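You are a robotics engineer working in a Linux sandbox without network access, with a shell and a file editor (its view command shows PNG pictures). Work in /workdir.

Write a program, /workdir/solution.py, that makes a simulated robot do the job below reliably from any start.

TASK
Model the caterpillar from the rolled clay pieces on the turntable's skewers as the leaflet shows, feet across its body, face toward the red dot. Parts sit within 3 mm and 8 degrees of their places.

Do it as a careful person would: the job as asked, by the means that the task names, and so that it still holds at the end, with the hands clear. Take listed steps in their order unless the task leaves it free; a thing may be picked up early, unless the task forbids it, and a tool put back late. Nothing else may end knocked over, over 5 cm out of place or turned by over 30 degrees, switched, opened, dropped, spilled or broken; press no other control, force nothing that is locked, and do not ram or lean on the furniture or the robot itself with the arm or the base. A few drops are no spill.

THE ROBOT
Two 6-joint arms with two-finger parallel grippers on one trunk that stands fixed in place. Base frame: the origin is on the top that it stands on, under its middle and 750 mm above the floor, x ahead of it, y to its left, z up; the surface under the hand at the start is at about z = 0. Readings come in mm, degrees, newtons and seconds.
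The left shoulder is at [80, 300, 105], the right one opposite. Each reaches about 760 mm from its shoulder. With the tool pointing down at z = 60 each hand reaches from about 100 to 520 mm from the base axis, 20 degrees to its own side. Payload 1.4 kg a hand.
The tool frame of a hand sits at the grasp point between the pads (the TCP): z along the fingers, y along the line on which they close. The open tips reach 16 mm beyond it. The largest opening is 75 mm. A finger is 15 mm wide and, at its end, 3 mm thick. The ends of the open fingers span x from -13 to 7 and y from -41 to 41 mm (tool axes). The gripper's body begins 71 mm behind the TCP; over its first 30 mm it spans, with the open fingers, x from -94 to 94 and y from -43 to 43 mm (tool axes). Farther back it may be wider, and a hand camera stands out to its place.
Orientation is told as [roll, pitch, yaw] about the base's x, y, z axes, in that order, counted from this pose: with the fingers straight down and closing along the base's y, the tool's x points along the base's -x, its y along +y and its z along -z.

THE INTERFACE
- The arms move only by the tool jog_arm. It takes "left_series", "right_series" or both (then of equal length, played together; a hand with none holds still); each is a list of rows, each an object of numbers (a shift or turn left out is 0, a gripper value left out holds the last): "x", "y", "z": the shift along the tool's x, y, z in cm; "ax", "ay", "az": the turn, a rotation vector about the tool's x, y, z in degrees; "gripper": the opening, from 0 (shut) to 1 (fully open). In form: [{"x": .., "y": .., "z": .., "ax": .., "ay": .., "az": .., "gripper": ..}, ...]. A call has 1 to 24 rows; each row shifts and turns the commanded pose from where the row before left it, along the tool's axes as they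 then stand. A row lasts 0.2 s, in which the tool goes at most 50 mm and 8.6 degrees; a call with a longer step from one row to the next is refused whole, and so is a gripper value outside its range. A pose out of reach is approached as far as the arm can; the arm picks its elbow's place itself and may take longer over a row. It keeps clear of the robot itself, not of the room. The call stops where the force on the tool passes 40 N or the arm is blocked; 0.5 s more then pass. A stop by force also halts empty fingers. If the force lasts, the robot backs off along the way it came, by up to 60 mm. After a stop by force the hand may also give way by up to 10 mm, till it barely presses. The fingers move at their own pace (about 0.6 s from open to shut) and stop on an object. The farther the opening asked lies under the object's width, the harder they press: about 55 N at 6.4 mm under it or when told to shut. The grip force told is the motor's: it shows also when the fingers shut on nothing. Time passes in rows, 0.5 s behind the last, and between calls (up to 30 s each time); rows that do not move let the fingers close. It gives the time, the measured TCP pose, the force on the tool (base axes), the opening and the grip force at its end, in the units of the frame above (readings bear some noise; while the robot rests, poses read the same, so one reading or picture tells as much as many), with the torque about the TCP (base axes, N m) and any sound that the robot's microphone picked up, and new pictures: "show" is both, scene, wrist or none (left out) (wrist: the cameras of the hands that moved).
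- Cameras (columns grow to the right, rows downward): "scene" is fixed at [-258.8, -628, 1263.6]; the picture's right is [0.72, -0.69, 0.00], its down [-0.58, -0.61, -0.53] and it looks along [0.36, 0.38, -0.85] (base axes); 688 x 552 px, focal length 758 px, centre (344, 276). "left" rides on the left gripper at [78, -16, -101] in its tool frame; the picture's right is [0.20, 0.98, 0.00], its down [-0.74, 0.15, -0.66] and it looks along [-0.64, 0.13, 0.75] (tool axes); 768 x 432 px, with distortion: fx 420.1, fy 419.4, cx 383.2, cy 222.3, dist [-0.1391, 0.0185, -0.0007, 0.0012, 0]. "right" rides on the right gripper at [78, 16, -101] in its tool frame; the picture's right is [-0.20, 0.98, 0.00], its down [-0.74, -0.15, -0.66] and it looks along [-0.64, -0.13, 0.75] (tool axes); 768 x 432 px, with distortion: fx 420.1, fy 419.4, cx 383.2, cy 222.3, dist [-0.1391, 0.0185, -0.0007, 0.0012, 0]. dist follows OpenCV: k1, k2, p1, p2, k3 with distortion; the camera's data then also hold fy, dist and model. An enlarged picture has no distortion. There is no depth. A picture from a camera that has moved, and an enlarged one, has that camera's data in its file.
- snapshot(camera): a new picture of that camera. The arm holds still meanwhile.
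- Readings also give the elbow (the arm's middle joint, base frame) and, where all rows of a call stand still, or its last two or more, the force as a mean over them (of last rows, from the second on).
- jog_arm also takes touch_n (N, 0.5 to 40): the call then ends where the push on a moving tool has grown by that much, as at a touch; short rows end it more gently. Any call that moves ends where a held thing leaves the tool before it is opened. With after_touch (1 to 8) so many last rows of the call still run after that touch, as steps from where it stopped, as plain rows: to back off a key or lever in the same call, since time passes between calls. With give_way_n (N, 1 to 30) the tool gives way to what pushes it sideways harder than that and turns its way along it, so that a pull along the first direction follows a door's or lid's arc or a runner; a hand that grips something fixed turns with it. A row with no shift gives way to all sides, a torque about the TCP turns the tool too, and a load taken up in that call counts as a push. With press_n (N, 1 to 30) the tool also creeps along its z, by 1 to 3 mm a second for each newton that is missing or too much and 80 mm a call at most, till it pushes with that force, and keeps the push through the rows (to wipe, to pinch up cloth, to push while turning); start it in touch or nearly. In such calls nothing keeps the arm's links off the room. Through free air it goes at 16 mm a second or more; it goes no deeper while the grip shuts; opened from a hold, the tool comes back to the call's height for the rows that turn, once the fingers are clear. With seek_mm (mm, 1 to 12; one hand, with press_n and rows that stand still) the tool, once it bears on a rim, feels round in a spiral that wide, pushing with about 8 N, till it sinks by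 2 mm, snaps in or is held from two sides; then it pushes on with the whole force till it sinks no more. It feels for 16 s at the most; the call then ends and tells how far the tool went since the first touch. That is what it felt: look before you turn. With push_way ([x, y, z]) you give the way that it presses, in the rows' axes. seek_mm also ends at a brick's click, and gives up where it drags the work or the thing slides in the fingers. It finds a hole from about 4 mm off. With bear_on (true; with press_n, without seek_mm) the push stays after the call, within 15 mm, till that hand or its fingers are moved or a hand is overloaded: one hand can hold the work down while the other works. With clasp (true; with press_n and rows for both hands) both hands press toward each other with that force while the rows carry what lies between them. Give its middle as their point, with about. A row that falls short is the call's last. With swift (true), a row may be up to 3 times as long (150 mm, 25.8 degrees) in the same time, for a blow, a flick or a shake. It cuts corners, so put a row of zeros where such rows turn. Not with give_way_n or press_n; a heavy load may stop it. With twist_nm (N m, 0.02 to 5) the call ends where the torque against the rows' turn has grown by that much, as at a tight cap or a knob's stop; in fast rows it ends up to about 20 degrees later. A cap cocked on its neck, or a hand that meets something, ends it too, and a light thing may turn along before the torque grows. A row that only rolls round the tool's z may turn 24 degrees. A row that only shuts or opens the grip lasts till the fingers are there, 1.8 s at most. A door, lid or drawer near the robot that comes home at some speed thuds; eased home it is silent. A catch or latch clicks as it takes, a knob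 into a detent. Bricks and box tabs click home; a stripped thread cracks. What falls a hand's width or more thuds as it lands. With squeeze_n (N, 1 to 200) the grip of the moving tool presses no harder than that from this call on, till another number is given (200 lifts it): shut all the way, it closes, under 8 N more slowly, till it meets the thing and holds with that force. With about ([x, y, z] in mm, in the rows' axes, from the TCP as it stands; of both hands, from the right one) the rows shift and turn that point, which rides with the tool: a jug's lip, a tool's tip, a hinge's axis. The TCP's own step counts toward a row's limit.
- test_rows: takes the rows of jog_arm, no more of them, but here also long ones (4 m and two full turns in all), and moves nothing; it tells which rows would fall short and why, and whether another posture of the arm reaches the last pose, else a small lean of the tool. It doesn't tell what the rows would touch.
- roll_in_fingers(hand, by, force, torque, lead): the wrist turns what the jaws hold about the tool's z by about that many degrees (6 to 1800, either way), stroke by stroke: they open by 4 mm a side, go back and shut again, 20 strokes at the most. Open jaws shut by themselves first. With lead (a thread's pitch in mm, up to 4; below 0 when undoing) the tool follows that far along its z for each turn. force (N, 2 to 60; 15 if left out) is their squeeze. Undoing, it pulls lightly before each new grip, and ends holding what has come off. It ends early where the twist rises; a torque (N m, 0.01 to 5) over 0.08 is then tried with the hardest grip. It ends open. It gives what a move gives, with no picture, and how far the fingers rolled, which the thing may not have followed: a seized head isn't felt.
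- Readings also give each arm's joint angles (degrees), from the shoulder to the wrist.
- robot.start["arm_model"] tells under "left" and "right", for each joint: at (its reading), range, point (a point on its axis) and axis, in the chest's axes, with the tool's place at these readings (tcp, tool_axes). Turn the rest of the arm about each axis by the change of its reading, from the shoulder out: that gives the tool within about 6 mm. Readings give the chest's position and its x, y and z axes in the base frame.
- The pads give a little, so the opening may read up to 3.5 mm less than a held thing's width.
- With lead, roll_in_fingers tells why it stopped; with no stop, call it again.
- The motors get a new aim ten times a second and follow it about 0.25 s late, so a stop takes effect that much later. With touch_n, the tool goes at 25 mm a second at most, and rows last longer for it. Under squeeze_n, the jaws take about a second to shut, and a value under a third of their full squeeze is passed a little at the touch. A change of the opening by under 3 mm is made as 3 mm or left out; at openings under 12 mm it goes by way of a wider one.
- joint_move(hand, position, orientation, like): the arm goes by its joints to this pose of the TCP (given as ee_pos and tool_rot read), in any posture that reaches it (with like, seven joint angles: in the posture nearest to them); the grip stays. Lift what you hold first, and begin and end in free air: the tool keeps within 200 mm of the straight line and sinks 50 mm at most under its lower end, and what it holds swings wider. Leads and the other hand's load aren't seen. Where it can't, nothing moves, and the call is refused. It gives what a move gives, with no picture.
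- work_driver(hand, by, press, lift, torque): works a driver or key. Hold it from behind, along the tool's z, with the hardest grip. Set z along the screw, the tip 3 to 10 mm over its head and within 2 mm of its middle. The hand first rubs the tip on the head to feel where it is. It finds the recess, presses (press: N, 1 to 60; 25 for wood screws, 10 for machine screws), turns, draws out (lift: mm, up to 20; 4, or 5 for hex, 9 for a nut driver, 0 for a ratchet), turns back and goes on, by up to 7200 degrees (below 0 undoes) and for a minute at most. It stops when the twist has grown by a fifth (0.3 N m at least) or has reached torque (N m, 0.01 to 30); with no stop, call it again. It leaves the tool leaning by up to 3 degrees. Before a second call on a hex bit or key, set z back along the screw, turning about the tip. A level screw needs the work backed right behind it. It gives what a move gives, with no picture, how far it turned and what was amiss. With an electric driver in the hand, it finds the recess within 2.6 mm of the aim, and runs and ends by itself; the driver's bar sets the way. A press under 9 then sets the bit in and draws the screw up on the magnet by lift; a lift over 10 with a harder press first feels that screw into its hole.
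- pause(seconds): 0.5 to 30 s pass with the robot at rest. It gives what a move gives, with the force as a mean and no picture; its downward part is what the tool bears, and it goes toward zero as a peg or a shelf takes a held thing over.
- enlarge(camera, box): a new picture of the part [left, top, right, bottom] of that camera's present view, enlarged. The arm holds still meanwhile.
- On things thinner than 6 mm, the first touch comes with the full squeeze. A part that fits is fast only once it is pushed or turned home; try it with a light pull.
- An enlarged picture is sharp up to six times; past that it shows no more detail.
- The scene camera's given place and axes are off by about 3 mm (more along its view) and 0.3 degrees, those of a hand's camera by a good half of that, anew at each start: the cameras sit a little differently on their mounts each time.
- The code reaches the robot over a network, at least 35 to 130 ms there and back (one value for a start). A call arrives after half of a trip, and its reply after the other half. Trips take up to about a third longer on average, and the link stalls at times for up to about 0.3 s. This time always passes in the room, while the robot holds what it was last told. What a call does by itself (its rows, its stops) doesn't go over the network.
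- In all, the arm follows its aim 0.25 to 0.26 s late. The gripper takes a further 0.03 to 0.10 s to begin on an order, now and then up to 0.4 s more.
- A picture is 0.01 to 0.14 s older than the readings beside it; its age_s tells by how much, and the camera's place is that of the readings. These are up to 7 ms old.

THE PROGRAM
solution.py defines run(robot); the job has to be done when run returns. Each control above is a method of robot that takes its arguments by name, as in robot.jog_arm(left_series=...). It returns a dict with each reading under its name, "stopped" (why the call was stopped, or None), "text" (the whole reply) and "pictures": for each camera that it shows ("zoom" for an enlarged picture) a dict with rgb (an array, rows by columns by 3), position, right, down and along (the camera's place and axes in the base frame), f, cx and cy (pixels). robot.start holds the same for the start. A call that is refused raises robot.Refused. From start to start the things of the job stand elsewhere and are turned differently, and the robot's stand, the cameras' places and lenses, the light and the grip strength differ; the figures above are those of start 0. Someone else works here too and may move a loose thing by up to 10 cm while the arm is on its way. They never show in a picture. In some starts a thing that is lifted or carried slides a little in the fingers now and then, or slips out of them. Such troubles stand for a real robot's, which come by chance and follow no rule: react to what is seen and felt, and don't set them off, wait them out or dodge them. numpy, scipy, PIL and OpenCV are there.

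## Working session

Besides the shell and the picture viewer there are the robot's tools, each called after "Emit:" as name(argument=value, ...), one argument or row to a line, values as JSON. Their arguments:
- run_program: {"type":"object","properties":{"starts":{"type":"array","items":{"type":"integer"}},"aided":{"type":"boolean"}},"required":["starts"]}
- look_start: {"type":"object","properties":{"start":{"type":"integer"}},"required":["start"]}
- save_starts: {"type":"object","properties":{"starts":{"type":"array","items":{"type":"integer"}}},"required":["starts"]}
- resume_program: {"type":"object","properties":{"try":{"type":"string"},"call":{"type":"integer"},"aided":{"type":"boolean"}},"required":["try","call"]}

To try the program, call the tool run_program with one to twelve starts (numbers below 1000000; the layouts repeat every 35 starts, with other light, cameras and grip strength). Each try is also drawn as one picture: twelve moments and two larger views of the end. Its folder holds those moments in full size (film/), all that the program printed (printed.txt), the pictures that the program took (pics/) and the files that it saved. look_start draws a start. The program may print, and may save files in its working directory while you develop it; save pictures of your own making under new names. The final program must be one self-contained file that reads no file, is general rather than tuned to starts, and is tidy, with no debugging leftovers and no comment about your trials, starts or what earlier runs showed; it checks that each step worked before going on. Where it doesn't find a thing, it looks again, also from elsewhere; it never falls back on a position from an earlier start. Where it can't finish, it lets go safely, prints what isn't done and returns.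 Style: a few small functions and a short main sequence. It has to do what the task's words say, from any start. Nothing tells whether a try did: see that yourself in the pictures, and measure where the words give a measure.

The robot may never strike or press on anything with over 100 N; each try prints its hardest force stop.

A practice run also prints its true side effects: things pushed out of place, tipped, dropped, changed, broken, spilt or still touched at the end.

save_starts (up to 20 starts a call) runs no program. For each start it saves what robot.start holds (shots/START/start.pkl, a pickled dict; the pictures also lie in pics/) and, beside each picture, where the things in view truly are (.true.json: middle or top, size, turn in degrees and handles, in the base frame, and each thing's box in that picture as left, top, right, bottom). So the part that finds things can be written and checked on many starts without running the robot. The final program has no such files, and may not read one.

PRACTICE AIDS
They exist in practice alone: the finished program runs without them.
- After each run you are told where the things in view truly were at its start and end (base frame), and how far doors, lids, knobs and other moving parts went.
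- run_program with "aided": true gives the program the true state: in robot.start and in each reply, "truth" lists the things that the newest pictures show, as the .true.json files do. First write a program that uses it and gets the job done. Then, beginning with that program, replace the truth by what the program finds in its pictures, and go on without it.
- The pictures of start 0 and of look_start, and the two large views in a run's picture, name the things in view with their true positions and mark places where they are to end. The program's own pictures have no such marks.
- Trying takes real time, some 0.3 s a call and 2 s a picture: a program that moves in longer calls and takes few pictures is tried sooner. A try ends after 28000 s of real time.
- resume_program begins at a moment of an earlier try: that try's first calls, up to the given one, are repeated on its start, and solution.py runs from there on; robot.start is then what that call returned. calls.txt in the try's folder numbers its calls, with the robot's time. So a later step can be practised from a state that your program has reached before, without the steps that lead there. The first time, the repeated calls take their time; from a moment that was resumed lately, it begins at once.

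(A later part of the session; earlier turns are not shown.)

```bash
cd /workdir; cat src/f_find.py src/g_survey.py
```

```text
# ---------------------------------------------------------------- recognising parts

SPOKES = np.float32(lathe([(1, 0)], count=12)[:, :2])


def rims(picture, centres, facings):
    """The pixels of some circles' middles, and their twelve spokes in pixels per mm."""
    u, middles = unit(np.cross(facings, [1e-3, 2e-3, 1])), picture.pixels(centres)
    axes = np.stack([picture.pixels(centres + way) - middles for way in (u, np.cross(facings, u))], -2)
    return np.float32(middles[..., None, :]), SPOKES @ np.float32(axes)


def rim_contrast(colours, middles, spokes, radii, band):
    change = norm(sample(colours, middles + spokes * (radii - band)) - sample(colours, middles + spokes * (radii + band)))
    return change / (change + 8)


def circle_scores(picture, colours, kind, poses):
    circles, count = kind.circles, len(kind.beads)
    centres, radii = apply(poses, circles[:, :3]), circles[:, 3]
    sights = unit(picture.pose[:3, 3] - centres)
    facings = np.concatenate([sights[:, :count], circles[count:, 4:] @ poses[:, :3, :3].swapaxes(1, 2)], 1)
    found = rim_contrast(colours, *rims(picture, centres, facings), np.float32(radii[:, None, None]), 1.2)
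    found[:, count:] = np.minimum(found, np.roll(found, 6, -1))[:, count:]
    shown = (((facings * sights).sum(-1) - 0.25) * 3).clip(0, 1)
    shown[:, 1:count] = norm(np.cross(np.diff(centres[:, :count], axis=1), sights[:, 1:count])) / norm(np.diff(circles[:count, :3], axis=0))
    return (found.mean(-1) - 0.4 + 0.15 * shown) * shown @ np.sqrt(radii)


def mark_swaps(kind, count):
    """Random turns that bring one of the part's marks to the place of another, or spin it on the spot."""
    ways = unit(np.vstack([Z, kind.circles[len(kind.beads):, :3]]))
    frames = turn(Z, np.degrees(np.arctan2(ways[:, 1], ways[:, 0]))) @ turn(Y, angle(ways, Z))
    return DICE.choice(frames, count) @ turn(Z, DICE.uniform(0, 360, count)) @ inv(DICE.choice(frames, count))


def likely_poses(picture, kind, guess, spread):
    """A few distinct poses at which the part's circles meet edges, found by breeding random ones."""
    colours = cv2.GaussianBlur(picture.lab, (0, 0), 0.4 * picture.scale(guess[:3, 3]))
    poses = guess @ twist(DICE.normal(0, spread, (2000, 6)))
    for generation in range(8):
        scores = circle_scores(picture, colours, kind, poses) - 0.02 * norm(untwist(inv(guess) @ poses) / spread) ** 2
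        parents = []
        while len(parents) < 20 and len(poses):
            parents.append(poses[scores.argmax()])
            other = kind.difference(poses, parents[-1]) > 20
            poses, scores = poses[other], scores[other]
        sizes = np.exp(DICE.uniform(np.log([0.15, 1.5]), np.log([3, 25]), (len(parents), 60, 2)))
        steps = DICE.normal(0, np.repeat(sizes, 3, -1))
        steps[:, 0] = 0
        poses = (np.array(parents)[:, None] @ twist(steps)).reshape(-1, 4, 4)
        if generation == 1:
            fresh = guess @ twist(DICE.normal(0, spread, (int(40 * spread[3]), 6)))
            poses = np.vstack([poses, pose(parents[0][:3, 3], fresh[:, :3, :3])])
        if generation in (3, 4):
            poses = np.vstack([poses, parents[0] @ mark_swaps(kind, int(20 * spread[3]))])
    return parents


def recognise(picture, kind, guess, spread):
    """The best fit of a part that lies within the spread (across and along its axis, tilt, spin) of the guess."""
    reaches = np.rint(picture.scale(guess[:3, 3]) * np.array([2.5, 1.6, 1, 0.8, 0.8])).clip(min=4)
    spread = np.repeat(spread, [2, 1, 2, 1])
    known = spread[3] < 40

    def refined(starts):
        return [Fit([picture], kind.shapes, guess if known else T, spread.clip(max=25), reaches, T) for T in starts]

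    def merit(fit):
        turned = kind.difference(fit.pose, guess)
        return fit.score - 2 * (turned / spread[5]) ** 2 - 3 * (kind is BOBBLE and turned > 15)

    best = max(refined(likely_poses(picture, kind, guess, spread)[:3 if known else 8]), key=merit)
    rivals = [pose(best.pose[:3, 3], guess[:3, :3]), slide(picture, kind.shapes, guess, 2 * reaches[0]), guess, best.pose]
    if kind is FEELER:
        sideways = unit(np.cross(Z, apply(inv(best.pose), picture.pose[:3, 3])))
        rivals += [best.pose @ turn(sideways, by) for by in (-14, -6, 6, 14)]
    if kind is BOBBLE and not known:  # a flat that is seen edge on shows only in the outline
        rivals += list(pose(best.pose[:3, 3], picture.pose[:3, :3]) @ turn(Z, TURNS) @ turn(Y, 80))
    if not known:
        rivals += [best.pose @ turn(Y, by) for by in (90, 180, 270)] + [best.pose @ turn(Z, 180)]
    return max([best] + refined(rivals), key=merit)


# ---------------------------------------------------------------- surveying the table

def whiteness(picture):
    return cv2.GaussianBlur(np.float32(picture.rgb.min(-1)) / 255, (0, 0), 2)


def woodiness(picture):
    return np.float32(np.exp(-(norm(picture.tints - WOOD) / 0.25) ** 2))


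def locate(pictures, face, shade, middle, spread):
    """The level pose (x, y, z, yaw), within a spread round a middle, where a flat face most stands out by its shade."""
    corners = face.points[cv2.convexHull(np.float32(face.points[:, :2]), returnPoints=False)[:, 0]]
    rim = np.linspace(corners, np.roll(corners, 1, 0), 8, False).swapaxes(0, 1).reshape(-1, 3)
    rim, centre = rim[::len(rim) // 32], corners.mean(0)
    pairs = np.vstack([centre + (rim - centre) * (1 + side * band) for side in (-1, 1) for band in (0.03, 0.1, 0.25)])
    shades = []
    for picture in pictures:
        height, width = picture.rgb.shape[:2]
        rays = picture.rays(grid(np.arange(0, height, 4), np.arange(0, width, 4))[:, ::-1])
        shown = np.uint8(picture.shows(picture.pose[:3, 3] + 250 * rays)).reshape(-1, (width + 3) // 4)
        shades.append(np.where(cv2.resize(cv2.erode(shown, None), (width, height)), shade(picture), np.nan))
    bounds = np.subtract(middle, spread), np.add(middle, spread)
    tried = DICE.uniform(*bounds, (2500, 4))
    for step in (30, 15, 8, 4, 2, 0):
        poses = pose(tried[:, :3]) @ turn(Z, tried[:, 3])
        seen = [sample(image, picture.pixels(apply(poses, pairs))) for picture, image in zip(pictures, shades)]
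        order = np.argsort(-np.nansum(np.subtract(*np.split(np.array(seen), 2, -1)), (0, 2)))
        tried = DICE.normal(np.repeat(tried[order[:10]], 30, 0), step * np.array([1, 1, 0, 0.25])).clip(*bounds)
    return poses[order[0]]


def spot_turntable(room, picture):
    disc = locate([picture], TURNTABLE[0], whiteness, [375, -50, TURNTABLE_TOP, 0], [225, 450, 0, 0])
    disc = Fit([picture], TURNTABLE[:1], disc, [20, 4], (20, 12, 8, 5)).pose
    turned, dot = disc @ turn(Z, np.arange(0, 360, 3)), (TURNTABLE[1].points[::8] + 2 * DOT) / 3
    redness = sample(picture.lab, picture.pixels(apply(turned, dot)))[..., 1].mean(1)
    return Fit([picture], room.model(), turned[redness.argmax()], [20, 6])


def find_turntable(room, arm):
    for yaw in (-35, -15, -55, 5, -75, 25):
        room.travel(arm, overlook(arm, yaw))
        fit = spot_turntable(room, arm.look())
        if fit.quality > 0.65 and fit.hits.sum() > 150 and fit.hits[fit.numbers == 1].sum() > 7:
            return fit
    raise Trouble(f'the {arm.side} camera finds no turntable')


def level(T):
    return pose([T[0, 3], T[1, 3], TURNTABLE_TOP]) @ turn(Z, np.degrees(np.arctan2(T[1, 0], T[0, 0])))


def varied_views(room, arm, count):
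    """Postures that differ widely and show the turntable, in an order that keeps the way short."""
    options = [room.viewpoints(arm, apply(room.turntable, 20 * Z), distance) for distance in (270, 340, 410)]
    postures, costs = map(np.concatenate, zip(*options))
    postures, costs = postures[costs < costs.min() + 7], costs[costs < costs.min() + 7]
    chosen = [arm.joints()]
    for _ in range(count):
        novelty = np.min([norm((postures - q) * [1, 1, 1, 1.5, 1.2, 0.6]) for q in chosen], 0)
        chosen.append(postures[np.argmax(novelty - 4 * costs)])
    del chosen[0]
    while chosen:
        yield chosen.pop(np.argmin([abs(q - arm.joints()).max() for q in chosen]))


def calibrate(room, arm):
    """Learn from views of the turntable how the arm's readings and its camera's colours are off."""
    arm.forget()
    fit = find_turntable(room, arm)
    if room.turntable is None:
        room.turntable = level(fit.pose)
        room.leaflet = pose(room.turntable[:3, 3] * [1, 1, 0] + 140 * X)  # to be kept clear of till it is found
    arm.learn(fit, room.turntable)
    wood, tints = apply(room.turntable, lathe([(140, BOARD_TOP - TURNTABLE_TOP)])), []
    for q in varied_views(room, arm, 8):
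        room.travel(arm, q)
        picture = arm.look()
        fit = max((Fit([picture], room.model(), slide(picture, TURNTABLE, room.turntable, reach), [20, 6])
                   for reach in (15, 45)), key=lambda fit: fit.score)
        if fit.quality > 0.65 and arm.learn(fit, room.turntable):
            tints.append(sample(picture.tints, picture.pixels(wood[room.sees(picture, wood)])))
    if len(tints) < 6:
        raise Trouble(f'too few good views of the turntable for the {arm.side} arm')
    arm.cast = np.median(np.vstack(tints), 0) - WOOD


def disc_scores(picture, kind, centres):
    """How much a round thing of the kind's size and tint shows at each of the centres."""
    scores, radius = np.zeros(len(centres)), 19 if kind is COLLAR else kind.beads[0, 3]
    slack = 0.08 + norm(kind.tint[:2]) / 6
    likely = norm(sample(picture.tints, picture.pixels(centres)) - kind.tint) < 0.2 + slack
    sights = unit(picture.pose[:3, 3] - centres[likely])
    middles, spokes = rims(picture, centres[likely], unit(sights + 5 * Z) if kind is COLLAR else sights)
    edge = np.sort(rim_contrast(picture.lab, middles, spokes, radius, 1.9), 1)[:, :8].mean(1)
    off_tint = np.sort(norm(sample(picture.tints, middles + spokes * 0.65 * radius) - kind.tint), 1)[:, 8]
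    scores[likely] = edge - 2 * (off_tint - slack).clip(min=0) - 0.2 * off_tint
    return scores


def spot_parts(room, picture):
    eye, xs, ys = picture.pose[:3, 3], np.arange(0, 760, 2.0), np.arange(-800, 700, 2.0)
    floor, parts = grid(xs, ys, [0.0]), []
    pixels = picture.pixels(floor)
    in_view = (norm(floor - eye) < 700) & ((pixels > 0) & (pixels < picture.rgb.shape[1::-1])).all(1)
    floor[in_view, 2] = room.floor(floor[in_view])
    model = np.vstack([carry(room.turntable, SKEWER_BEADS)] + [part.beads() for part in room.built_parts()])
    for kind in KINDS:
        centres, scores = floor + min(kind.foot, kind.beads[0, 3]) * Z, np.zeros(len(floor), np.float32)
        scores[in_view] = disc_scores(picture, kind, centres[in_view]).clip(min=0)
        scores = scores.reshape(len(xs), -1)
        if kind is FEET:
            discs, toes = cv2.dilate(scores, None), np.rint(lathe([(8.75, 0)], count=36)[:18, :2]).astype(int)
            pairs = np.max([np.minimum(np.roll(discs, toe, (0, 1)), np.roll(discs, -toe, (0, 1))) for toe in toes], 0)
            scores = 0.7 * pairs + 0.5 * np.minimum(scores, 2 * pairs)
        peaks = np.flatnonzero((scores > 0.3) & (scores == cv2.dilate(scores, np.ones((9, 9)))))
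        peaks = peaks[room.sees(picture, centres[peaks] + 3 * Z)
                      & (norm(centres[peaks, None] - model[:, :3]) > model[:, 3] + 0.6 * kind.beads[0, 3]).all(1)
                      & (LEAFLET_SOLID.distance(apply(inv(room.leaflet), centres[peaks])) > 0.7 * kind.girth)
                      & (norm(np.cross(unit(centres[peaks] - eye), apply(room.turntable, DOT) - eye)) > 8)]
        parts += [Part(kind, pose(centres[i]), scores.flat[i] - norm(centres[i] - eye) / 5000) for i in peaks]
    return parts


def best_parts(room, parts):
    """The likeliest of some sightings: no two on one spot, and no doubtful ones beyond the number yet to be used."""
    held, kept = [arm.load for arm in room.arms if arm.load], []
    for part in sorted(parts, key=lambda part: -part.score):
        needed = sum(seat.kind is part.kind for seat in SEATS) > sum(p.kind is part.kind for p in [*kept, *held, *room.built])
        if (needed or part.score > 0.52) and all(
                norm(part.pose[:2, 3] - other.pose[:2, 3]) > 0.6 * (part.kind.girth + other.kind.girth) for other in kept):
            kept.append(part)
    return kept


def notice(room, picture):
    """Bring the list of loose parts, and of places not yet seen, up to date with a picture."""
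    eye, spotted = picture.pose[:3, 3], spot_parts(room, picture)

    def outdated(part):
        place = part.pose[:3, 3]
        if part.examined() and any(p.kind is part.kind and norm(p.pose[:2, 3] - place[:2]) < 8 for p in spotted):
            return False
        return (norm(eye - place) < 350 and angle(eye - place, Z) < 40
                and room.sees(picture, lathe([(part.kind.girth, 3)], place, 8)).all())

    room.loose = best_parts(room, [part for part in room.loose if not outdated(part)] + spotted)
    seen = np.all([room.sees(picture, room.unseen + way) for way in lathe([(25, 0)], count=4)], 0)
    room.unseen = room.unseen[~seen | (norm(room.unseen - eye) > 550)]


def place_furniture(room, pictures):
    """Find the board under the turntable and the leaflet behind it."""
    flat, (x, y) = [9, 9, 0.01, 0.01, 0.01, 2], room.turntable[:2, 3]
    board = locate(pictures, BOARD[0], woodiness, [x, y, 0, 0], [110, 150, 0, 45])
    room.board = Fit(pictures, BOARD, board, flat, (12, 8, 6, 4)).pose
    pictures = [picture.behind([TURNTABLE_SOLID], room.turntable) for picture in pictures]
    leaflet = locate(pictures, LEAFLET[0], whiteness, [room.board[0, 3] + 220, y, 0, 0], [80, 150, 0, 15])
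    room.leaflet = Fit(pictures, LEAFLET, leaflet, flat, (16, 12, 8, 6)).pose


def survey(room):
    """Find the turntable again, sweep both cameras over the table and note afresh what lies where."""
    seen, pictures = level(find_turntable(room, room.busy).pose), []
    if np.greater(gap(seen, room.turntable), (5, 2)).any():
        room.turntable = seen
    for arm in sorted(room.arms, key=lambda arm: arm is not room.busy):
        for yaw in (-70, -35, 0, 35, 70):
            room.travel(arm, overlook(arm, yaw))
            pictures.append(arm.look())
    place_furniture(room, pictures)
    room.loose, room.unseen = [], grid(np.arange(40, 700, 30), np.arange(-730, 560, 30), [20])
    room.unseen[:, 2] += room.floor(room.unseen).astype(int)
    for picture in pictures:
        notice(room, picture)


def search(room):
    """Look closely at the next of the places that have not been seen well."""
    nearby = norm(room.unseen[:, None] - room.unseen) < 100
    point = room.unseen[np.argmax(nearby.sum(1) - norm(room.unseen - room.turntable[:3, 3]) / 15)]
    room.unseen = room.unseen[norm(room.unseen - point) > 50]
    with suppress(OutOfReach):
        notice(room, room.view(point, (300, 400)).look())
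```

```bash
cd /workdir; cat src/h_plan.py
```

```text
# ---------------------------------------------------------------- choosing grips and ways

OPEN, APPROACH, HOVER, DETOUR = 10, 45, 35, 25
WIDE, PAST, SWAY = 64, 1.4, [2.5, 1.5, 6, 6]  # for standing a feeler up
# Where there is no room for a square pinch: shallow ones, and skewed ones in which the part rights itself.
SQUARE, MAKESHIFT = np.zeros((1, 6)), np.vstack([grid([0], [0], [-3.5, -6.5], [0], [0], [0]),
                                                 grid([0], [0], [-2.5], [-10, 0, 10], [0], [-12, 0, 12])])


def raised(T, by):
    return pose(by * Z) @ T


def withdrawn(tools, by=APPROACH):
    return tools @ pose(-by * Z)


def pinching(kind, tools):
    """The tool poses that bring their origins between the fingertips, toward the edge that is lower."""
    x = 1 - 3 * np.clip(2 * tools[..., 2, 0], -1, 1)
    return tools @ pose(-np.multiply.outer(x, X) - (16 - kind.tip_room) * Z)


def grip_widths(kind):
    """The width pinched at each of the grid's attitudes in a part's frame; infinite where the pads would not hold."""
    across = ATTITUDES[:, :, :1, :3, 1]
    if kind is FEELER:
        return np.broadcast_to(np.where(abs(across[..., 2]) < 0.6, 17, np.inf), ATTITUDES.shape[:3])
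    widths = np.ceil(2 * abs(across @ kind.skin.T).max(-1))
    firm = abs(across[..., 2]) * widths / 2 < max(min(kind.foot, kind.beads[0, 3]) - 6, 0.1)
    if kind is FEET:
        firm &= abs(across).max(-1) > 0.999
    if kind is HEAD:
        firm &= (abs(across @ unit(kind.circles[1:, :3]).T) < 0.9).all(-1)
    return np.broadcast_to(np.where(firm, widths, np.inf), ATTITUDES.shape[:3])


def way_costs(room, arm, stations, widths, but=()):
    """How awkward it is to pass through some tool poses with the fingers opened round these widths."""
    widths = np.broadcast_to(widths, stations[0].shape[:-2])
    costs = np.where(np.isfinite(widths), 0, np.inf)
    for tools in stations:
        for width in np.unique(widths[np.isfinite(costs)]):
            chosen = np.isfinite(costs) & (widths == width)
            costs[chosen] = np.maximum(costs[chosen], room.costs(arm, tools[chosen], width + OPEN, (3, 8), but))
    return costs


def sight_costs(arm, kind, grips):
    """How badly the camera sees a part at these poses in the tool; of a feeler, the tip has to show."""
    eye = arm.mount()[:3, 3]
    off = angle(apply(inv(grips), eye), Z) - 38
    if kind is not FEELER:
        return (off / 14) ** 2
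    tips = apply(grips, -kind.foot * Z).reshape(-1, 3)
    hidden = np.any([shape.hides(eye, tips, 2.6) for shape in hand_shapes(15.5)], 0)
    return (off / 9) ** 2 + 10 * hidden.reshape(off.shape)


def seating_costs(room, arm, seat, tools, widths):
    """For the tool poses at a seat: their costs, and how far short of it the part is best let go."""
    sight = sight_costs(arm, seat.kind, inv(tools) @ room.turntable @ seat.pose)
    widths = np.where(sight < 10, widths, np.inf)
    above = way_costs(room, arm, [raised(tools, seat.depth + HOVER), raised(tools, seat.depth)], widths)
    widths, heights = np.where(np.isfinite(above), widths, np.inf), np.minimum([2, 9, 18], seat.depth / 2)
    costs = np.array([way_costs(room, arm, [raised(tools, h), withdrawn(raised(tools, h))], widths) + h / 2 for h in heights])
    return np.maximum(above, costs.min(0)) + sight, heights[costs.argmin(0)]


def onward_costs(room, seat):
    """For each arm and each grip of the grid, the cost of bringing the part to its seat in that grip."""
    kind, onward = seat.kind, {}
    for arm in room.arms:
        tools = room.turntable @ seat.pose @ pinching(kind, ATTITUDES)
        costs = seating_costs(room, arm, seat, tools, grip_widths(kind))[0]
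        spins = 360 // kind.period
        costs = np.tile(costs.reshape(spins, -1, *costs.shape[1:]).min(0), (spins, 1, 1))
        onward[arm] = np.mean([np.minimum(np.roll(costs, slip, -1), costs + 12) for slip in (-1, 0, 1)], 0)
    return onward


def any_grip(arms):
    return dict.fromkeys(arms, np.zeros(ATTITUDES.shape[:3]))


def with_detour(onward):
    """A grip that cannot seat the part still serves to set it down more upright, or within the other arm's reach."""
    tilts = (angle(ATTITUDES[..., :3, 2], -Z) - 40).clip(min=0)
    return {arm: np.minimum(costs, DETOUR + tilts / 5) for arm, costs in onward.items()}


def grasp_costs(room, part, onward, pinches=SQUARE):
    """The tool poses that take a part, and for each arm their costs."""
    pinches = pinches[:, None, None, None]
    tools = pinching(part.kind, part.pose @ ATTITUDES @ twist(pinches))
    stations, widths = [withdrawn(tools), tools, raised(tools, APPROACH)], grip_widths(part.kind)
    return tools, np.array([costs + way_costs(room, arm, stations, np.where(np.isfinite(costs), widths, np.inf), [part])
                            + abs(pinches) @ [0, 0, 1.5, 0.3, 0, 0.3] + (arm is not room.busy)
                            for arm, costs in onward.items()])


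def best_grasp(room, part, onward):
    """The arm, tool pose and pinched width of the best way to take a part that the robot finds in reach."""
    for pinches in SQUARE, MAKESHIFT:
        tools, costs = grasp_costs(room, part, onward, pinches)
        costs += DICE.uniform(0, 0.5, costs.shape)
        for _ in range(60):
            best = np.unravel_index(costs.argmin(), costs.shape)
            if np.isinf(costs[best]):
                break
            arm, tool = list(onward)[best[0]], tools[best[1:]]
            room.take_turn(arm)
            if arm.reaches([withdrawn(tool), tool, raised(tool, APPROACH)]):
                return arm, tool, grip_widths(part.kind)[best[2:]]
            costs[best[0]] += 100 / (gap(tools, tool)[1] + 0.01)
    raise Crowded(f'no way to take the {part.kind.name}')


def best_seating(room, arm, seat):
    """The tool pose at which the load would sit on its seat and the height to let go at, or None."""
    tools = room.turntable @ seat.pose @ turn(Z, np.arange(0, 360, seat.kind.period)) @ inv(arm.load.pose)
    costs, heights = seating_costs(room, arm, seat, tools, arm.width())
    return (tools[costs.argmin()], heights[costs.argmin()]) if costs.min() < DETOUR + 10 else None


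def best_rest(room, arm, onward):
    """The tool pose for setting the load down on a free bit of the board, where it is then best taken again."""
    room.take_turn(arm)
    kind, beads = arm.load.kind, room.beads(arm)
    spots = apply(room.board, grid(np.arange(-115, 116, 10), np.arange(-350, 351, 10), [BOARD_TOP]))
    free = np.minimum((norm(spots[:, None] - beads[:, :3]) - beads[:, 3]).min(1), norm(spots - room.turntable[:3, 3]) - 118)
    taker = min(onward, key=lambda other: onward[other].min())
    far = np.max([norm(spots - other.base()[:3, 3]) for other in (arm, taker)], 0)
    costs = np.where(free > kind.radius + 12, (90 - free.clip(max=90)) / 10 + (far - 400).clip(min=0) / 25, np.inf)
    chosen = DICE.choice(np.argsort(costs)[:150], 4000)
    attitudes = DICE.choice(ATTITUDES[:, abs(SLANTS) <= 30][:, :, abs(PITCHES) <= 60].reshape(-1, 4, 4), 4000)
    poses = pose(axes=(attitudes @ arm.load.pose)[:, :3, :3])
    tips = carry(poses @ inv(arm.load.pose), hand_corners(arm.width() + OPEN)[:12])
    heights, tilts = np.maximum(kind.height(poses), -tips[..., 2].min(1)), angle(poses[:, :3, 2], Z)
    poses[:, :3, 3] = spots[chosen] + np.outer(heights + 0.7, Z)
    tools = poses @ inv(arm.load.pose)
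    rolls = (kind is BOBBLE) & (tilts > 33) & (abs(tilts - 55) > 3) & (abs(tilts - 77) > 3)  # elsewhere it lies still
    costs = (costs[chosen] + 2 * heights - kind.height(poses) + tilts / 5 + 10 * rolls
             + way_costs(room, arm, [tools, withdrawn(tools), raised(tools, APPROACH)], arm.width()))
    costs = {i: costs[i] + min(grasp_costs(room, Part(kind, settled(room, kind, poses[i])), onward)[1].min(), DETOUR + 10)
             for i in np.argsort(costs)[:20] if np.isfinite(costs[i])}
    for tool in tools[sorted(costs, key=costs.get)]:
        if arm.reaches([raised(tool, APPROACH), tool, withdrawn(tool)]):
            return tool
    raise OutOfReach(f'no free place to set the {kind.name} down')


def best_nudge(room, part, lean):
    """The arm, tool pose and direction for pushing a feeler's knob back with one pad, across the head or along it."""
    ways = np.vstack([room.turntable[:3, :2].T, -room.turntable[:3, :2].T])
    way, knob = ways[(ways @ lean).argmin()], part.pose[:3, 3]
    behind = [p for p in room.built_parts() if p.kind is FEELER and (knob - p.pose[:3, 3]) @ way > 15]
    spare = min([2.5] + [(knob - p.pose[:3, 3]) @ way / 2 - 10.2 for p in behind])  # the finger wedges in between the knobs
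    tools = pose(knob - spare * way, room.turntable[:3, :3]) @ ATTITUDES.reshape(-1, 4, 4)
    facing = tools[:, :3, 1] @ way
    tools = (tools @ pose(np.outer(np.sign(facing) * (WIDE / 2 - 8.4), Y) - 10.5 * Z))[abs(facing) > 0.8]
    stations = [withdrawn(tools), tools, pose(8 * way) @ tools]
    costs = np.array([way_costs(room, arm, stations, WIDE - OPEN, [part] + behind) + 2 * (arm is not room.busy)
                      for arm in room.arms]) + 40 * (1 - abs(tools[:, :3, 1] @ way)) + (angle(tools[:, :3, 2], -Z) / 60) ** 2
    arm, best = np.unravel_index(costs.argmin(), costs.shape)
    if np.isinf(costs[arm, best]):
        raise Crowded('no way to stand the feeler up')
    return room.arms[arm], tools[best], way


def settled(room, kind, T):
    """A seen pose with what must hold for a part at rest; a spin that makes no odds brings its y axis level."""
    if kind is COLLAR and T[2, 2] < 0:
        T = T @ turn(X, 180)
    spin, tilt = np.degrees(np.arctan2(T[2, 1], T[2, 0])), angle(T[:3, 2], Z)
    T = T @ turn(Z, spin)
    if tilt < 6:
        T = T @ turn(Y, tilt)
    if kind is FEELER and 50 < tilt < 120 and np.ptp(room.floor(carry(T, kind.beads)[:, :3])) == 0:
        T = T @ turn(Y, tilt - 81)
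    if kind.period > 15:
        T = T @ turn(Z, -spin)
    floors = np.array([0, BOARD_TOP, TURNTABLE_TOP]) - (T[2, 3] - kind.height(T))
    sink = floors[abs(floors).argmin()]
    return raised(T, sink * (abs(sink) < 3.5))
```

```bash
cd /workdir; cat src/i_task.py
```

```text
# ---------------------------------------------------------------- the steps

def is_sure(kind, fit):
    tilt_error = np.sqrt(np.diag(np.linalg.inv(fit.certainty)))[3:5].max()
    return kind is FEELER or fit.marks > (kind is HEAD) and tilt_error < 5


def examine(room, part):
    """Look closely at a sighted part, from more sides till it is sure which way it lies. None if it is not there."""
    kind, found = part.kind, []
    for bearing, slant in zip(DICE.uniform(0, 360) + np.array([0, 90, 210, 330]), (8, 55, 55, 55)):
        place = part.pose[:3, 3]
        arm = room.view(place, (200, 250, 320), apply(turn(Z, bearing) @ turn(Y, slant), Z))
        notice(room, arm.look())
        nearby = {norm(p.pose[:3, 3] - place): p for p in room.loose if p.kind is kind}
        part = nearby[min(nearby)] if min(nearby, default=np.inf) < 25 else part
        fit = recognise(arm.look(part.pose[:3, 3], kind.radius + 10), kind, pose(part.pose[:3, 3]), [4, 8, 100, 100])
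        threaded = norm(apply(room.turntable, SKEWERS)[:, :2] - fit.pose[:2, 3]).min() < 5
        if fit.quality > 0.55 and not threaded:
            found.append(Part(kind, settled(room, kind, fit.pose), 1 if is_sure(kind, fit) else 0.9))
        if found[-1].examined() if found else fit.quality < 0.4:
            break
    if kind is BOBBLE and len(found) > 2 and all(angle(p.pose[:3, 2], Z) < 15 for p in found):
        found = [Part(kind, pose(found[0].pose[:3, 3]))]  # its flat shows from no side, so it stands on it
    found = sorted(found, key=lambda p: (-p.score, p.pose[2, 2]))[:1]
    room.loose = best_parts(room, found + [other for other in room.loose if other is not part])
    return found[0] if found else None


def find(room, kind):
    """Examine the likeliest sighting of a kind; failing that, survey anew and then search the hidden places."""
    for attempt in range(60):
        sightings = [part for part in room.loose if part.kind is kind]
        part = sightings and examine(room, max(sightings, key=lambda part: part.score + DICE.uniform(0, 0.1)))
        if part:
            return part
        if attempt == 0:
            survey(room)
        elif len(room.unseen):
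            search(room)
        else:
            break
    raise Trouble(f'no {kind.name} is to be seen')


def look_again(room, arm, part, spread):
    """The pose of a part that should be near where it was; None if it is not."""
    picture = arm.look(part.pose[:3, 3], part.kind.radius + 10)
    for other in room.built_parts([part]):
        picture = picture.behind(other.kind.solids, other.pose)
    fit = recognise(picture, part.kind, part.pose, spread)
    return fit.pose if fit.quality > 0.5 else None


def ease(arm, goal, within=1):
    """Go gently to a pose near things; True if the tool got there, or touched only just short of it."""
    with suppress(Stopped):
        arm.straight(goal, within, touch_n=10)
    return gap(arm.tool(), goal)[0] < 4


def approach(room, part, onward):
    """Bring open fingers before a part and see that it lies as planned; gives the arm, its goal and the part's width."""
    kind = part.kind
    for _ in range(3):
        arm, tool, width = best_grasp(room, part, onward)
        arm.grip(width + OPEN)
        room.travel(arm, backward(arm.base(), withdrawn(tool)))
        planned, seen = part.pose, look_again(room, arm, part, [3, 2, 25, 25] if kind is FEELER else [3, 2, 8, 8])
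        if seen is None:
            break
        part.pose = seen if kind is not FEELER else settled(room, kind, seen)
        if gap(seen, planned)[0] < 6 and (kind.difference(part.pose, planned) < 8 or not part.examined()):
            return arm, pose(seen[:3, 3] - planned[:3, 3]) @ tool, width
    raise Trouble(f'the {kind.name} does not lie as it did')


def grasp(room, part, onward):
    arm, tool, width = approach(room, part, onward)
    arm.straight(withdrawn(tool, 20), 2)
    if ease(arm, tool):
        arm.grip(0)
        if abs(arm.width() + 1.5 - width) < 4:
            arm.load = Part(part.kind, inv(arm.tool()) @ part.pose)
            arm.load.pose[1, 3] = 0
            return arm
    release(arm, width)
    raise Trouble(f'the fingers missed the {part.kind.name}')


def release(arm, width):
    arm.load = None
    arm.grip(width + OPEN)
    arm.straight(withdrawn(arm.tool()))


def measure_load(room, arm):
    """See how the part sits in the fingers; gives by how much that has changed."""
    kind, before = arm.load.kind, arm.load.pose
    seen = look_again(room, arm, Part(kind, arm.tool() @ before), [3, 3, 12, 12]) if arm.holds() else None
    if seen is None:
        raise Trouble(f'the {kind.name} has slipped')
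    arm.load.pose = inv(arm.tool()) @ seen
    arm.errors[16:19] -= 0.3 * np.clip(arm.load.pose[1, 3], -1, 1) * arm.given_mount[1, :3]  # it is midway between the pads
    return gap(arm.load.pose, before)[0], kind.difference(arm.load.pose, before)


def set_down(room, arm, onward):
    tool = best_rest(room, arm, onward)
    room.travel(arm, backward(arm.base(), raised(tool, APPROACH)))
    ease(arm, tool)
    room.loose.append(Part(arm.load.kind, pose((arm.tool() @ arm.load.pose)[:3, 3]), 0.9))
    release(arm, arm.width())


def take_up(room, part, onward):
    arm = grasp(room, part, onward)
    room.loose = [other for other in room.loose if other is not part]
    arm.straight(raised(arm.tool(), APPROACH))
    measure_load(room, arm)
    return arm


def make_room(room, part):
    """Move a close neighbour away from a part that cannot be taken."""
    near = [other for other in room.loose if other is not part and gap(other.pose, part.pose)[0] < 100]
    if not near:
        raise Trouble(f'the {part.kind.name} is out of reach')
    other = examine(room, min(near, key=lambda other: gap(other.pose, part.pose)[0] + DICE.uniform(0, 30)))
    if other:
        with suppress(Crowded):
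            set_down(room, take_up(room, other, any_grip(room.arms)), any_grip(room.arms))


def fetch(room, seat):
    """Take up a part in a grip that can seat it, setting it down and taking it anew till it is so."""
    for _ in range(8):
        part, onward = find(room, seat.kind), onward_costs(room, seat)
        try:
            arm = take_up(room, part, with_detour(onward))
        except Crowded:
            make_room(room, part)
            continue
        if part.examined() and best_seating(room, arm, seat):
            return arm
        set_down(room, arm, onward)
    raise Trouble(f'no grip serves to seat the {seat.kind.name}')


def sight_turntable(room, arm):
    """Where the turntable stands as this camera sees it from here."""
    fit = Fit([arm.look()], room.model(), room.turntable, [2.5, 0.6], (10, 6, 4, 3))
    if fit.quality < 0.55:
        raise Trouble('the turntable is not where it was')
    return fit.pose


def sight_seat(room, arm, seat):
    """The seat's pose as the camera sees it from here: a feeler goes by the head, all else by the turntable."""
    if seat.kind is not FEELER:
        return sight_turntable(room, arm) @ seat.pose
    turntable = room.turntable
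    with suppress(Trouble):
        turntable = sight_turntable(room, arm)
    head = turntable @ HEAD_SEAT.pose
    picture = arm.look(head[:3, 3], 36)
    for other in set(SEATS[-2:]) & set(room.built):
        picture = picture.behind(FEELER.solids, turntable @ room.built[other])
    if arm.load:
        picture = picture.behind(FEELER.solids, arm.tool() @ arm.load.pose)
    fit = recognise(picture, HEAD, head, [1.5, 1.5, 2, 5])
    if fit.quality < 0.5:
        raise Trouble('the head cannot be made out')
    return pose((fit.pose @ inv(HEAD_SEAT.pose) @ seat.pose)[:3, 3], turntable[:3, :3])


def tool_for(arm, goal):
    """The tool pose that brings the load to a goal with the least turn."""
    period = arm.load.kind.period
    tools = goal @ turn(Z, np.arange(0, 360, period if period > 15 else 1)) @ inv(arm.load.pose)
    return tools[gap(tools, arm.tool())[1].argmin()]


def thread_on(room, arm, seat):
    """Line the load up over its seat, see that it threads on, lower it and let go."""
    seating = best_seating(room, arm, seat)
    if not seating:
        raise Trouble(f'the {seat.kind.name} cannot be seated in this grip')
    tool, height = seating
    room.travel(arm, backward(arm.base(), raised(tool, seat.depth + HOVER)))
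    for _ in range(1 if seat.kind is BOBBLE else 4):  # a bobble may turn in the fingers unseen
        measure_load(room, arm)
        goal = sight_seat(room, arm, seat)
        arm.straight(raised(tool_for(arm, goal), seat.depth + 8), 1.5)
        measure_load(room, arm)
        tool, entered = tool_for(arm, goal), max(seat.depth - 8, height)
        arm.straight(raised(tool, seat.depth + 3), 0.7)
        if ease(arm, raised(tool, entered), 1.5) and np.less(measure_load(room, arm), (3, 10)).all():
            for above in np.linspace(entered, height, 2 + int(seat.depth / 20))[1:]:
                ease(arm, raised(tool, above), 0.9 if seat.kind is FEELER else 2)
            room.built[seat] = seat.pose
            return release(arm, arm.width())
        arm.straight(raised(tool, seat.depth + HOVER))
    raise Trouble(f'the {seat.kind.name} does not thread on')


def sight_seated(room, arm, seat):
    """The pose of a seat's part, or None. Of a feeler only the knob counts, which can only sway sideways."""
    goal = sight_seat(room, arm, seat)
    seen = look_again(room, arm, Part(seat.kind, goal), SWAY if seat.kind is FEELER else [1, 4, 4, 30])
    if seen is None or norm((seen - goal)[:2, 3]) > 8 or angle(seen[:3, 2], Z) > 25:
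        return None
    if seat.kind is FEELER:
        ray = (seen - arm.eye())[:3, 3]
        seen = pose(seen[:3, 3] - ray * (seen - goal)[2, 3] / ray[2], goal[:3, :3])
    return room.turntable @ seat.pose @ inv(goal) @ seen


def inspect(room, seat):
    """The part that is on a seat, if any, and whether it sits true."""
    kind, place = seat.kind, room.turntable @ seat.pose
    arm = room.view(place[:3, 3], (200, 250, 320), (3 if kind is FEELER else 1.2) * Z - room.turntable[:3, 1])
    seen = sight_seated(room, arm, seat)
    if seen is None:
        return None, False
    if kind is FEELER:
        return Part(kind, seen), gap(seen, place)[0] < 3 + min(room.fixes.count(seat) / 10, 0.8)
    return Part(kind, seen), (seen - place)[2, 3] < 2.5 and (kind.period == 15 or kind.difference(seen, place) < 5)


def straighten(room, seat, part):
    """Take hold of a part on its seat, and turn or press it home."""
    arm = grasp(room, part, any_grip(room.arms))
    try:
        measure_load(room, arm)
        goal = room.turntable @ seat.pose
        goal[:2, 3] = (arm.tool() @ arm.load.pose)[:2, 3]
        ease(arm, raised(tool_for(arm, goal), 0.5), 0.8)
    finally:
        release(arm, arm.width())


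def nudge(room, seat, part):
    """Push a leaning feeler a little past the vertical, which brings its tip to the middle of the hole. It is not
    gripped, so that the loose head and the other feeler are not shaken."""
    lean = (part.pose - room.turntable @ seat.pose)[:3, 3]
    arm, start, way = best_nudge(room, part, lean)
    arm.grip(WIDE)
    room.travel(arm, backward(arm.base(), withdrawn(start)))
    arm.straight(withdrawn(start, 12), 1)
    knob = before = look_again(room, arm, part, SWAY)
    if before is None:
        raise Trouble('the feeler is not where it was')
    start = pose((before - part.pose)[:3, 3]) @ start
    ease(arm, start, 1.5)
    for _ in range(20):
        knob = look_again(room, arm, Part(FEELER, knob), SWAY)
        left = 0 if knob is None else PAST - (lean + (knob - before)[:3, 3]) @ way
        if left <= 0 or gap(arm.tool(), start)[0] > norm(lean) + 8:
            break
        arm.shift(min(0.5 + 0.3 * left, 1.8) * way)
    arm.straight(pose(-3 * way) @ arm.tool(), 1.5)
    arm.straight(withdrawn(arm.tool()))


def doubt(room, seat, within=65):
    """Have a seat inspected next, and then those so near it whose parts can turn or lean."""
    near = [other for other in room.built if other.kind in (FEET, HEAD, FEELER) and gap(other.pose, seat.pose)[0] < within]
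    room.doubted = list(dict.fromkeys([seat] + near + room.doubted))


def put_on(room, seat):
    thread_on(room, fetch(room, seat), seat)
    doubt(room, seat)


def verify(room, seat):
    """Note whether a seat's part is on it, and set it right if need be. A part once seen on a skewer stays there."""
    covered = seat.kind is FEET and SEATS[SEATS.index(seat) + 4] in room.built
    part, true = (None, False) if covered else inspect(room, seat)
    room.doubted.remove(seat)
    if part:
        room.built[seat], room.true[seat] = inv(room.turntable) @ part.pose, true
    elif seat not in room.true or seat.kind is FEELER:
        room.built.pop(seat, None)
    if part and not true and room.fixes.count(seat) < 20:
        room.fixes.append(seat)
        doubt(room, seat)
        (nudge if seat.kind is FEELER else straighten)(room, seat, part)


def back_off(arm):
    """Rise straight up, as far as the arm can, to above the skewers."""
    for height in (240, 200, 160, 120, 80):
        with suppress(Trouble):
            return arm.straight(raised(arm.tool(), max(height - arm.tool()[2, 3], 10)))


def recover(room):
    """Get clear, find out what has moved, and empty the hand."""
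    back_off(room.busy)
    for arm in room.arms:
        if arm.load:
            arm.grip(0)
            arm.load = arm.load if arm.holds() else None
    survey(room)
    for arm in room.arms:
        if arm.load:
            set_down(room, arm, any_grip([arm]))


def prepare(room):
    """Calibrate both arms on the turntable and survey the table; begin anew if things move meanwhile."""
    for _ in range(5):
        try:
            room.turntable = None
            for arm in room.arms:
                room.travel(arm, overlook(arm))
            for arm in room.arms:
                calibrate(room, arm)
            if not room.arms[0].learn(find_turntable(room, room.arms[0]), room.turntable):
                raise Trouble('the turntable was moved')
            survey(room)
            return True
        except Trouble as trouble:
            print(f'{trouble}; looking again')
    return False


def build(room):
    """Put on the parts in their order and inspect them; after any trouble, look round and go on."""
    troubles, upset = [], False
    for _ in range(300):
        todo = room.doubted + [seat for seat in SEATS if seat not in room.built]
        if not todo or troubles.count(len(room.built)) > 9:
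            return
        try:
            if upset:
                recover(room)
            upset = False
            (verify if room.doubted else put_on)(room, todo[0])
        except Trouble as trouble:
            print(f'{trouble}; looking again')
            doubt(room, todo[0], np.inf)
            troubles.append(len(room.built))
            upset = True


def withdraw(room):
    """Set down what a hand still holds, and get the arms out of the way."""
    for _ in range(3):
        with suppress(Trouble):
            if any(arm.load for arm in room.arms):
                recover(room)
            return room.travel(room.busy, overlook(room.busy))


def report(room):
    missing = [seat.kind.name for seat in SEATS if seat not in room.built]
    askew = [seat.kind.name for seat in room.built if not room.true.get(seat)]
    print(f'Not done. Missing: {missing}. Not seen to sit true: {askew}.' if missing or askew else 'The caterpillar is done.')


def run(robot):
    room = Room(robot)
    if prepare(room):
        build(room)
    withdraw(room)
    report(room)
```

```bash
cd /workdir; cat src/y_dev.py; cat /tmp/z_test27.py; ls dev runs
```

```text
import resource,pickle,time,sys,traceback
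np.set_printoptions(precision=1,suppress=True,linewidth=200)
LOG=[];DEV={'t':0,'calls':0,'room':None,'truth':None}
NAMES={'pair of clay feet':FEET,'grey clay ball':GREY,'red clay ball':RED,'cream clay ball':CREAM,'brown clay ball':BROWN,'yellow clay bobble':BOBBLE,'blue clay collar':COLLAR,'green clay head':HEAD,'red clay feeler':FEELER}
_file=open('dev.txt','w')
def note(*a): print(f"[{DEV['calls']} t{DEV['t']:.0f} v{len(LOG)-1}]",*a,file=_file,flush=True)
class Spy:
    def __init__(s,robot): s.robot=robot;s.start=robot.start;s.Refused=robot.Refused
    def __getattr__(s,name):
        def call(**k):
            r=getattr(s.robot,name)(**k);DEV['calls']+=name!='test_rows';DEV['t']=r.get('t',DEV['t'])
            if r.get('pictures'): DEV['truth']=r.get('truth')
            if name=='test_rows' and 'short' in r['text'] and DEV.get('balk')!=DEV['calls']: DEV['balk']=DEV['calls'];note('      balk',r['text'][:110])
            if r.get('stopped'): note('STOP',r['stopped'])
            if 'sound' in r.get('text','').lower(): note('SOUND',[l for l in r['text'].split('\n') if 'sound' in l.lower()])
            return r
        return call
_look=Arm.look
def look(arm,point=None,radius=40):
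    pic=_look(arm,point,radius);fr=sys._getframe(1);tag=fr.f_code.co_name
    if tag=='look_again': tag=fr.f_back.f_code.co_name
    f=f'v{len(LOG):03d}_{tag}.jpg';room=DEV['room']
    LOG.append(dict(file=f,tag=tag,f=pic.f,cx=pic.centre[0],cy=pic.centre[1],eye=pic.pose,tool=arm.tool(),width=arm.width(),side=arm.side,truth=DEV['truth'],reading=arm.reading(),point=point,cast=arm.cast,call=DEV['calls'],
        load=arm.load and (arm.load.kind.name,arm.load.pose.copy()),turntable=room.turntable,board=room.board,leaflet=room.leaflet,built=len(room.built),loose=[(p.kind.name,p.pose,p.score) for p in room.loose],errors=[a.errors.copy() for a in room.arms],fits=[]))
    cv2.imwrite(f,pic.rgb[:,:,::-1],[cv2.IMWRITE_JPEG_QUALITY,97,cv2.IMWRITE_JPEG_SAMPLING_FACTOR,cv2.IMWRITE_JPEG_SAMPLING_FACTOR_444])
    if len(LOG)%10==0: pickle.dump(LOG,open('log.pkl','wb'))
    return pic
Arm.look=look
_init=Room.__init__
def init(s,robot): _init(s,robot);DEV['room']=s
Room.__init__=init
_recognise=recognise
def recognise(picture,kind,guess,spread):
    fit=_recognise(picture,kind,guess,spread);LOG[-1]['fits'].append((kind.name,guess,spread,fit.pose,fit.quality,fit.marks))
    T=[t for t in DEV['truth'] or [] if NAMES.get(t['name']) is kind];t=min(T,key=lambda t:norm(t['centre']-fit.pose[:3,3]),default=None)
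    note('  ',LOG[-1]['tag'],kind.name,f'q{fit.quality:.2f} m{fit.marks} at',fit.pose[:3,3],f'tilt {angle(fit.pose[:3,2],Z):.0f} moved',(fit.pose-guess)[:3,3],f'{kind.difference(fit.pose,guess):.1f}',*(('true',t['centre'],t['tilt'],t['yaw']) if t else ()))
    return fit
_straight=Arm.straight
def straight(arm,goal,within=np.inf,*a,**k):
    n=DEV['calls'];L=sys._getframe(1).f_locals
    if 'left' in L and 'way' in L and within==1.5: DEV['seq']+=_step(L)+[tilts()];note('NUDGED',*DEV['seq'])
    try: return _straight(arm,goal,within,*a,**k)
    finally:
        if within<100: note('      straight',within,DEV['calls']-n,'err',(arm.tool()-goal)[:3,3],f'{gap(arm.tool(),goal)[1]:.1f}deg F',np.array(arm.reply[arm.side+'_wrist_force']),arm.width())
Arm.straight=straight
def spy(name,show):
    f=globals()[name]
    def g(*a,**k):
        try: r=f(*a,**k)
        except Trouble as e: note(name,'TROUBLE',type(e).__name__,e,[f.name for f in traceback.extract_tb(e.__traceback__) if f.name!='g']);raise
        s=show(r,*a)
        if s: note(name,*s)
        return r
    globals()[name]=g
def att(T): return f'pitch {np.degrees(np.arcsin(T[2,0]*.999999)):.0f} slant {np.degrees(np.arcsin(T[2,1])):.0f}'
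spy('best_grasp',lambda r,room,part,on:(part.kind.name,f"{DEV['cost']:.1f}",r[0].side,att(r[1]),r[2]))
spy('grasp_costs',lambda r,*a:DEV.update(cost=r[1].min()) or (('MAKESHIFT',r[1].min()) if len(r[0])>1 else None))
spy('best_seating',lambda r,*a:(att(r[0]),r[1]) if r else ('none',))
spy('best_rest',lambda r,room,arm,on:(r[:3,3],att(r),f'tilt {angle((r@arm.load.pose)[:3,2],Z):.0f}'))
spy('sight_turntable',lambda r,room,arm:(untwist(inv(room.turntable)@r),))
spy('calibrate',lambda r,room,arm:(arm.side,arm.errors,arm.cast*100))
spy('survey',lambda r,room:(len(room.loose),*[f'{p.kind.name[:5]} {p.score:.2f} {p.pose[:2,3].astype(int)}' for p in room.loose]))
spy('inspect',lambda r,room,seat:(seat.kind.name,r[1],(untwist(inv(room.turntable@seat.pose)@r[0].pose)) if r[0] else None,tilts()))
def tilts():
    F=sorted([t for t in DEV['truth'] or [] if 'feeler' in t['name'] and 165<t['centre'][2]<250],key=lambda t:-t['centre'][1])
    return '/'.join(str(t['tilt']) for t in F)
def _nudge_note(r,room,part,lean):
    w=r[2]@room.turntable[:3,:3];DEV['seq']=['xy'[abs(w).argmax()]+'-+'[int(w.sum()>0)],r[0].side[0]+att(r[1]).replace('pitch ','').replace(' slant ','/')];return (r[0].side,lean,r[2],att(r[1]))
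spy('best_nudge',_nudge_note)
def _step(L):
    if L['knob'] is None: return ['lost']
    k=L['lean']+(L['knob']-L['before'])[:3,3];return [f"{(L['arm'].tool()-L['start'])[:3,3]@L['way']:.1f}:{k@L['way']:.1f},{np.cross(Z,L['way'])@k:.1f}"]
_shift=Arm.shift
def shift(arm,by): DEV['seq']+=_step(sys._getframe(1).f_locals);_shift(arm,by)
Arm.shift=shift
spy('sight_seat',lambda r,*a:DEV.update(goal=r))
spy('put_on',lambda r,room,seat:(seat.kind.name,'DONE',f'cpu {time.process_time():.0f} rss {resource.getrusage(0).ru_maxrss//1024}'))
for _n in ('recover','verify'): spy(_n,lambda *a:None)
for _n in ('straighten','search','nudge','make_room'): spy(_n,lambda *a:('done',))
_run=run
def run(robot):
    pickle.dump(robot.start,open('start.pkl','wb'))
    try: _run(Spy(robot))
    except Exception: note(traceback.format_exc());print(traceback.format_exc()[-600:])
    pickle.dump(LOG,open('log.pkl','wb'));print('built',len(DEV['room'].built),'t',DEV['t'],'calls',DEV['calls'],'pics',len(LOG))
def resumed(robot,run,index):
    import glob,os
    run=glob.glob(f'/workdir/runs/{run}')[0];L=pickle.load(open(run+'/log.pkl','rb'));e=L[index]
    class R: start=pickle.load(open(run+'/start.pkl' if os.path.exists(run+'/start.pkl') else f"/workdir/shots/{run.split('start')[1]}/start.pkl",'rb'))
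    room=Room(R);K={k.name:k for k in KINDS};spy=Spy(robot)
    room.turntable,room.board,room.leaflet=e['turntable'],e['board'],e['leaflet'];room.built={s:s.pose for s in SEATS[:e['built']]};room.true=dict.fromkeys(room.built,True)
    room.loose=[Part(K[k],T,s) for k,T,s in e['loose']];room.unseen=np.zeros((0,3))
    for a,er in zip(room.arms,e['errors']):
        a.errors,a.robot,a.reply=er,spy,robot.start;a.cast=[x['cast'] for x in L if x['side']==a.side][-1]
        if a.side==e['side']: room.busy=a;a.load=e['load'] and Part(K[e['load'][0]],e['load'][1])
    return room
def truth(name,near):
    return min([t for t in DEV['truth'] if name in t['name']],key=lambda t:norm(np.subtract(t['centre'],near)))

def run(robot):
    global PAST
    name='020_start7' if robot.start['t']<1500 else '020_start37'
    room=resumed(robot,name,-1)
    for arm in room.arms:
        L=pickle.load(open(f'/workdir/runs/{name}/log.pkl','rb'))
        y=np.median([(inv(e['tool'])@e['fits'][0][3])[1,3] for e in L if e['tag']=='measure_load' and e['side']==arm.side and e['fits']])
        arm.errors=arm.errors.copy();arm.errors[16:19]-=y*arm.given_mount[1,:3]
    keep=PAST
    for i in range(10):
        try:
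            seat=SEATS[13+i%2];place=room.turntable@seat.pose;DEV['seq']=[]
            PAST=4;a=DICE.uniform(-3.1,3.1);part,true=inspect(room,seat)
            if true: nudge(room,seat,Part(FEELER,pose(np.array([np.sin(a),np.cos(a),0])*(-1)**i)@place))
            PAST=keep
            for n in range(5):
                part,true=inspect(room,seat);note('RESULT',i%2,true,*(DEV['seq'] if n else ()),'->',tilts(),(part.pose-place)[:2,3]);DEV['seq']=[];room.built[seat]=inv(room.turntable)@part.pose
                if true or n==4: break
                nudge(room,seat,part)
        except Trouble as e: note('RESULT',e);back_off(room.busy)
    pickle.dump(LOG,open('log.pkl','wb'))
dev:
b.sh
data.py
feel.py
ins.py
kin.py
lib.py
montage.py
nud.py
off.py
r1.py
s.py
shapefit.py
sub.py
t.sh
vis.py

runs:
002_start1
004_start0
005_start0
006_start18
006_start19
006_start3
007_start24
008_start19
008_start22
008_start25
009_start12
010_start12
011_start17
012_start1
013_start14
013_start3
013_start39
013_start9
014_start10
014_start7
015_start14
015_start2
015_start4
015_start7
016_start2
017_start14
018_start14
019_start12
019_start19
019_start37
019_start4
019_start7
020_start19
020_start37
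020_start4
020_start7
021_start7
022_start7
023_start7
024_start7
025_start7
026_start7
027_start7
028_start7
029_start7
030_start7
031_start7
032_start7
033_start104
033_start73
033_start79
033_start84
033_start94
033_start96
034_start104
035_start104
```

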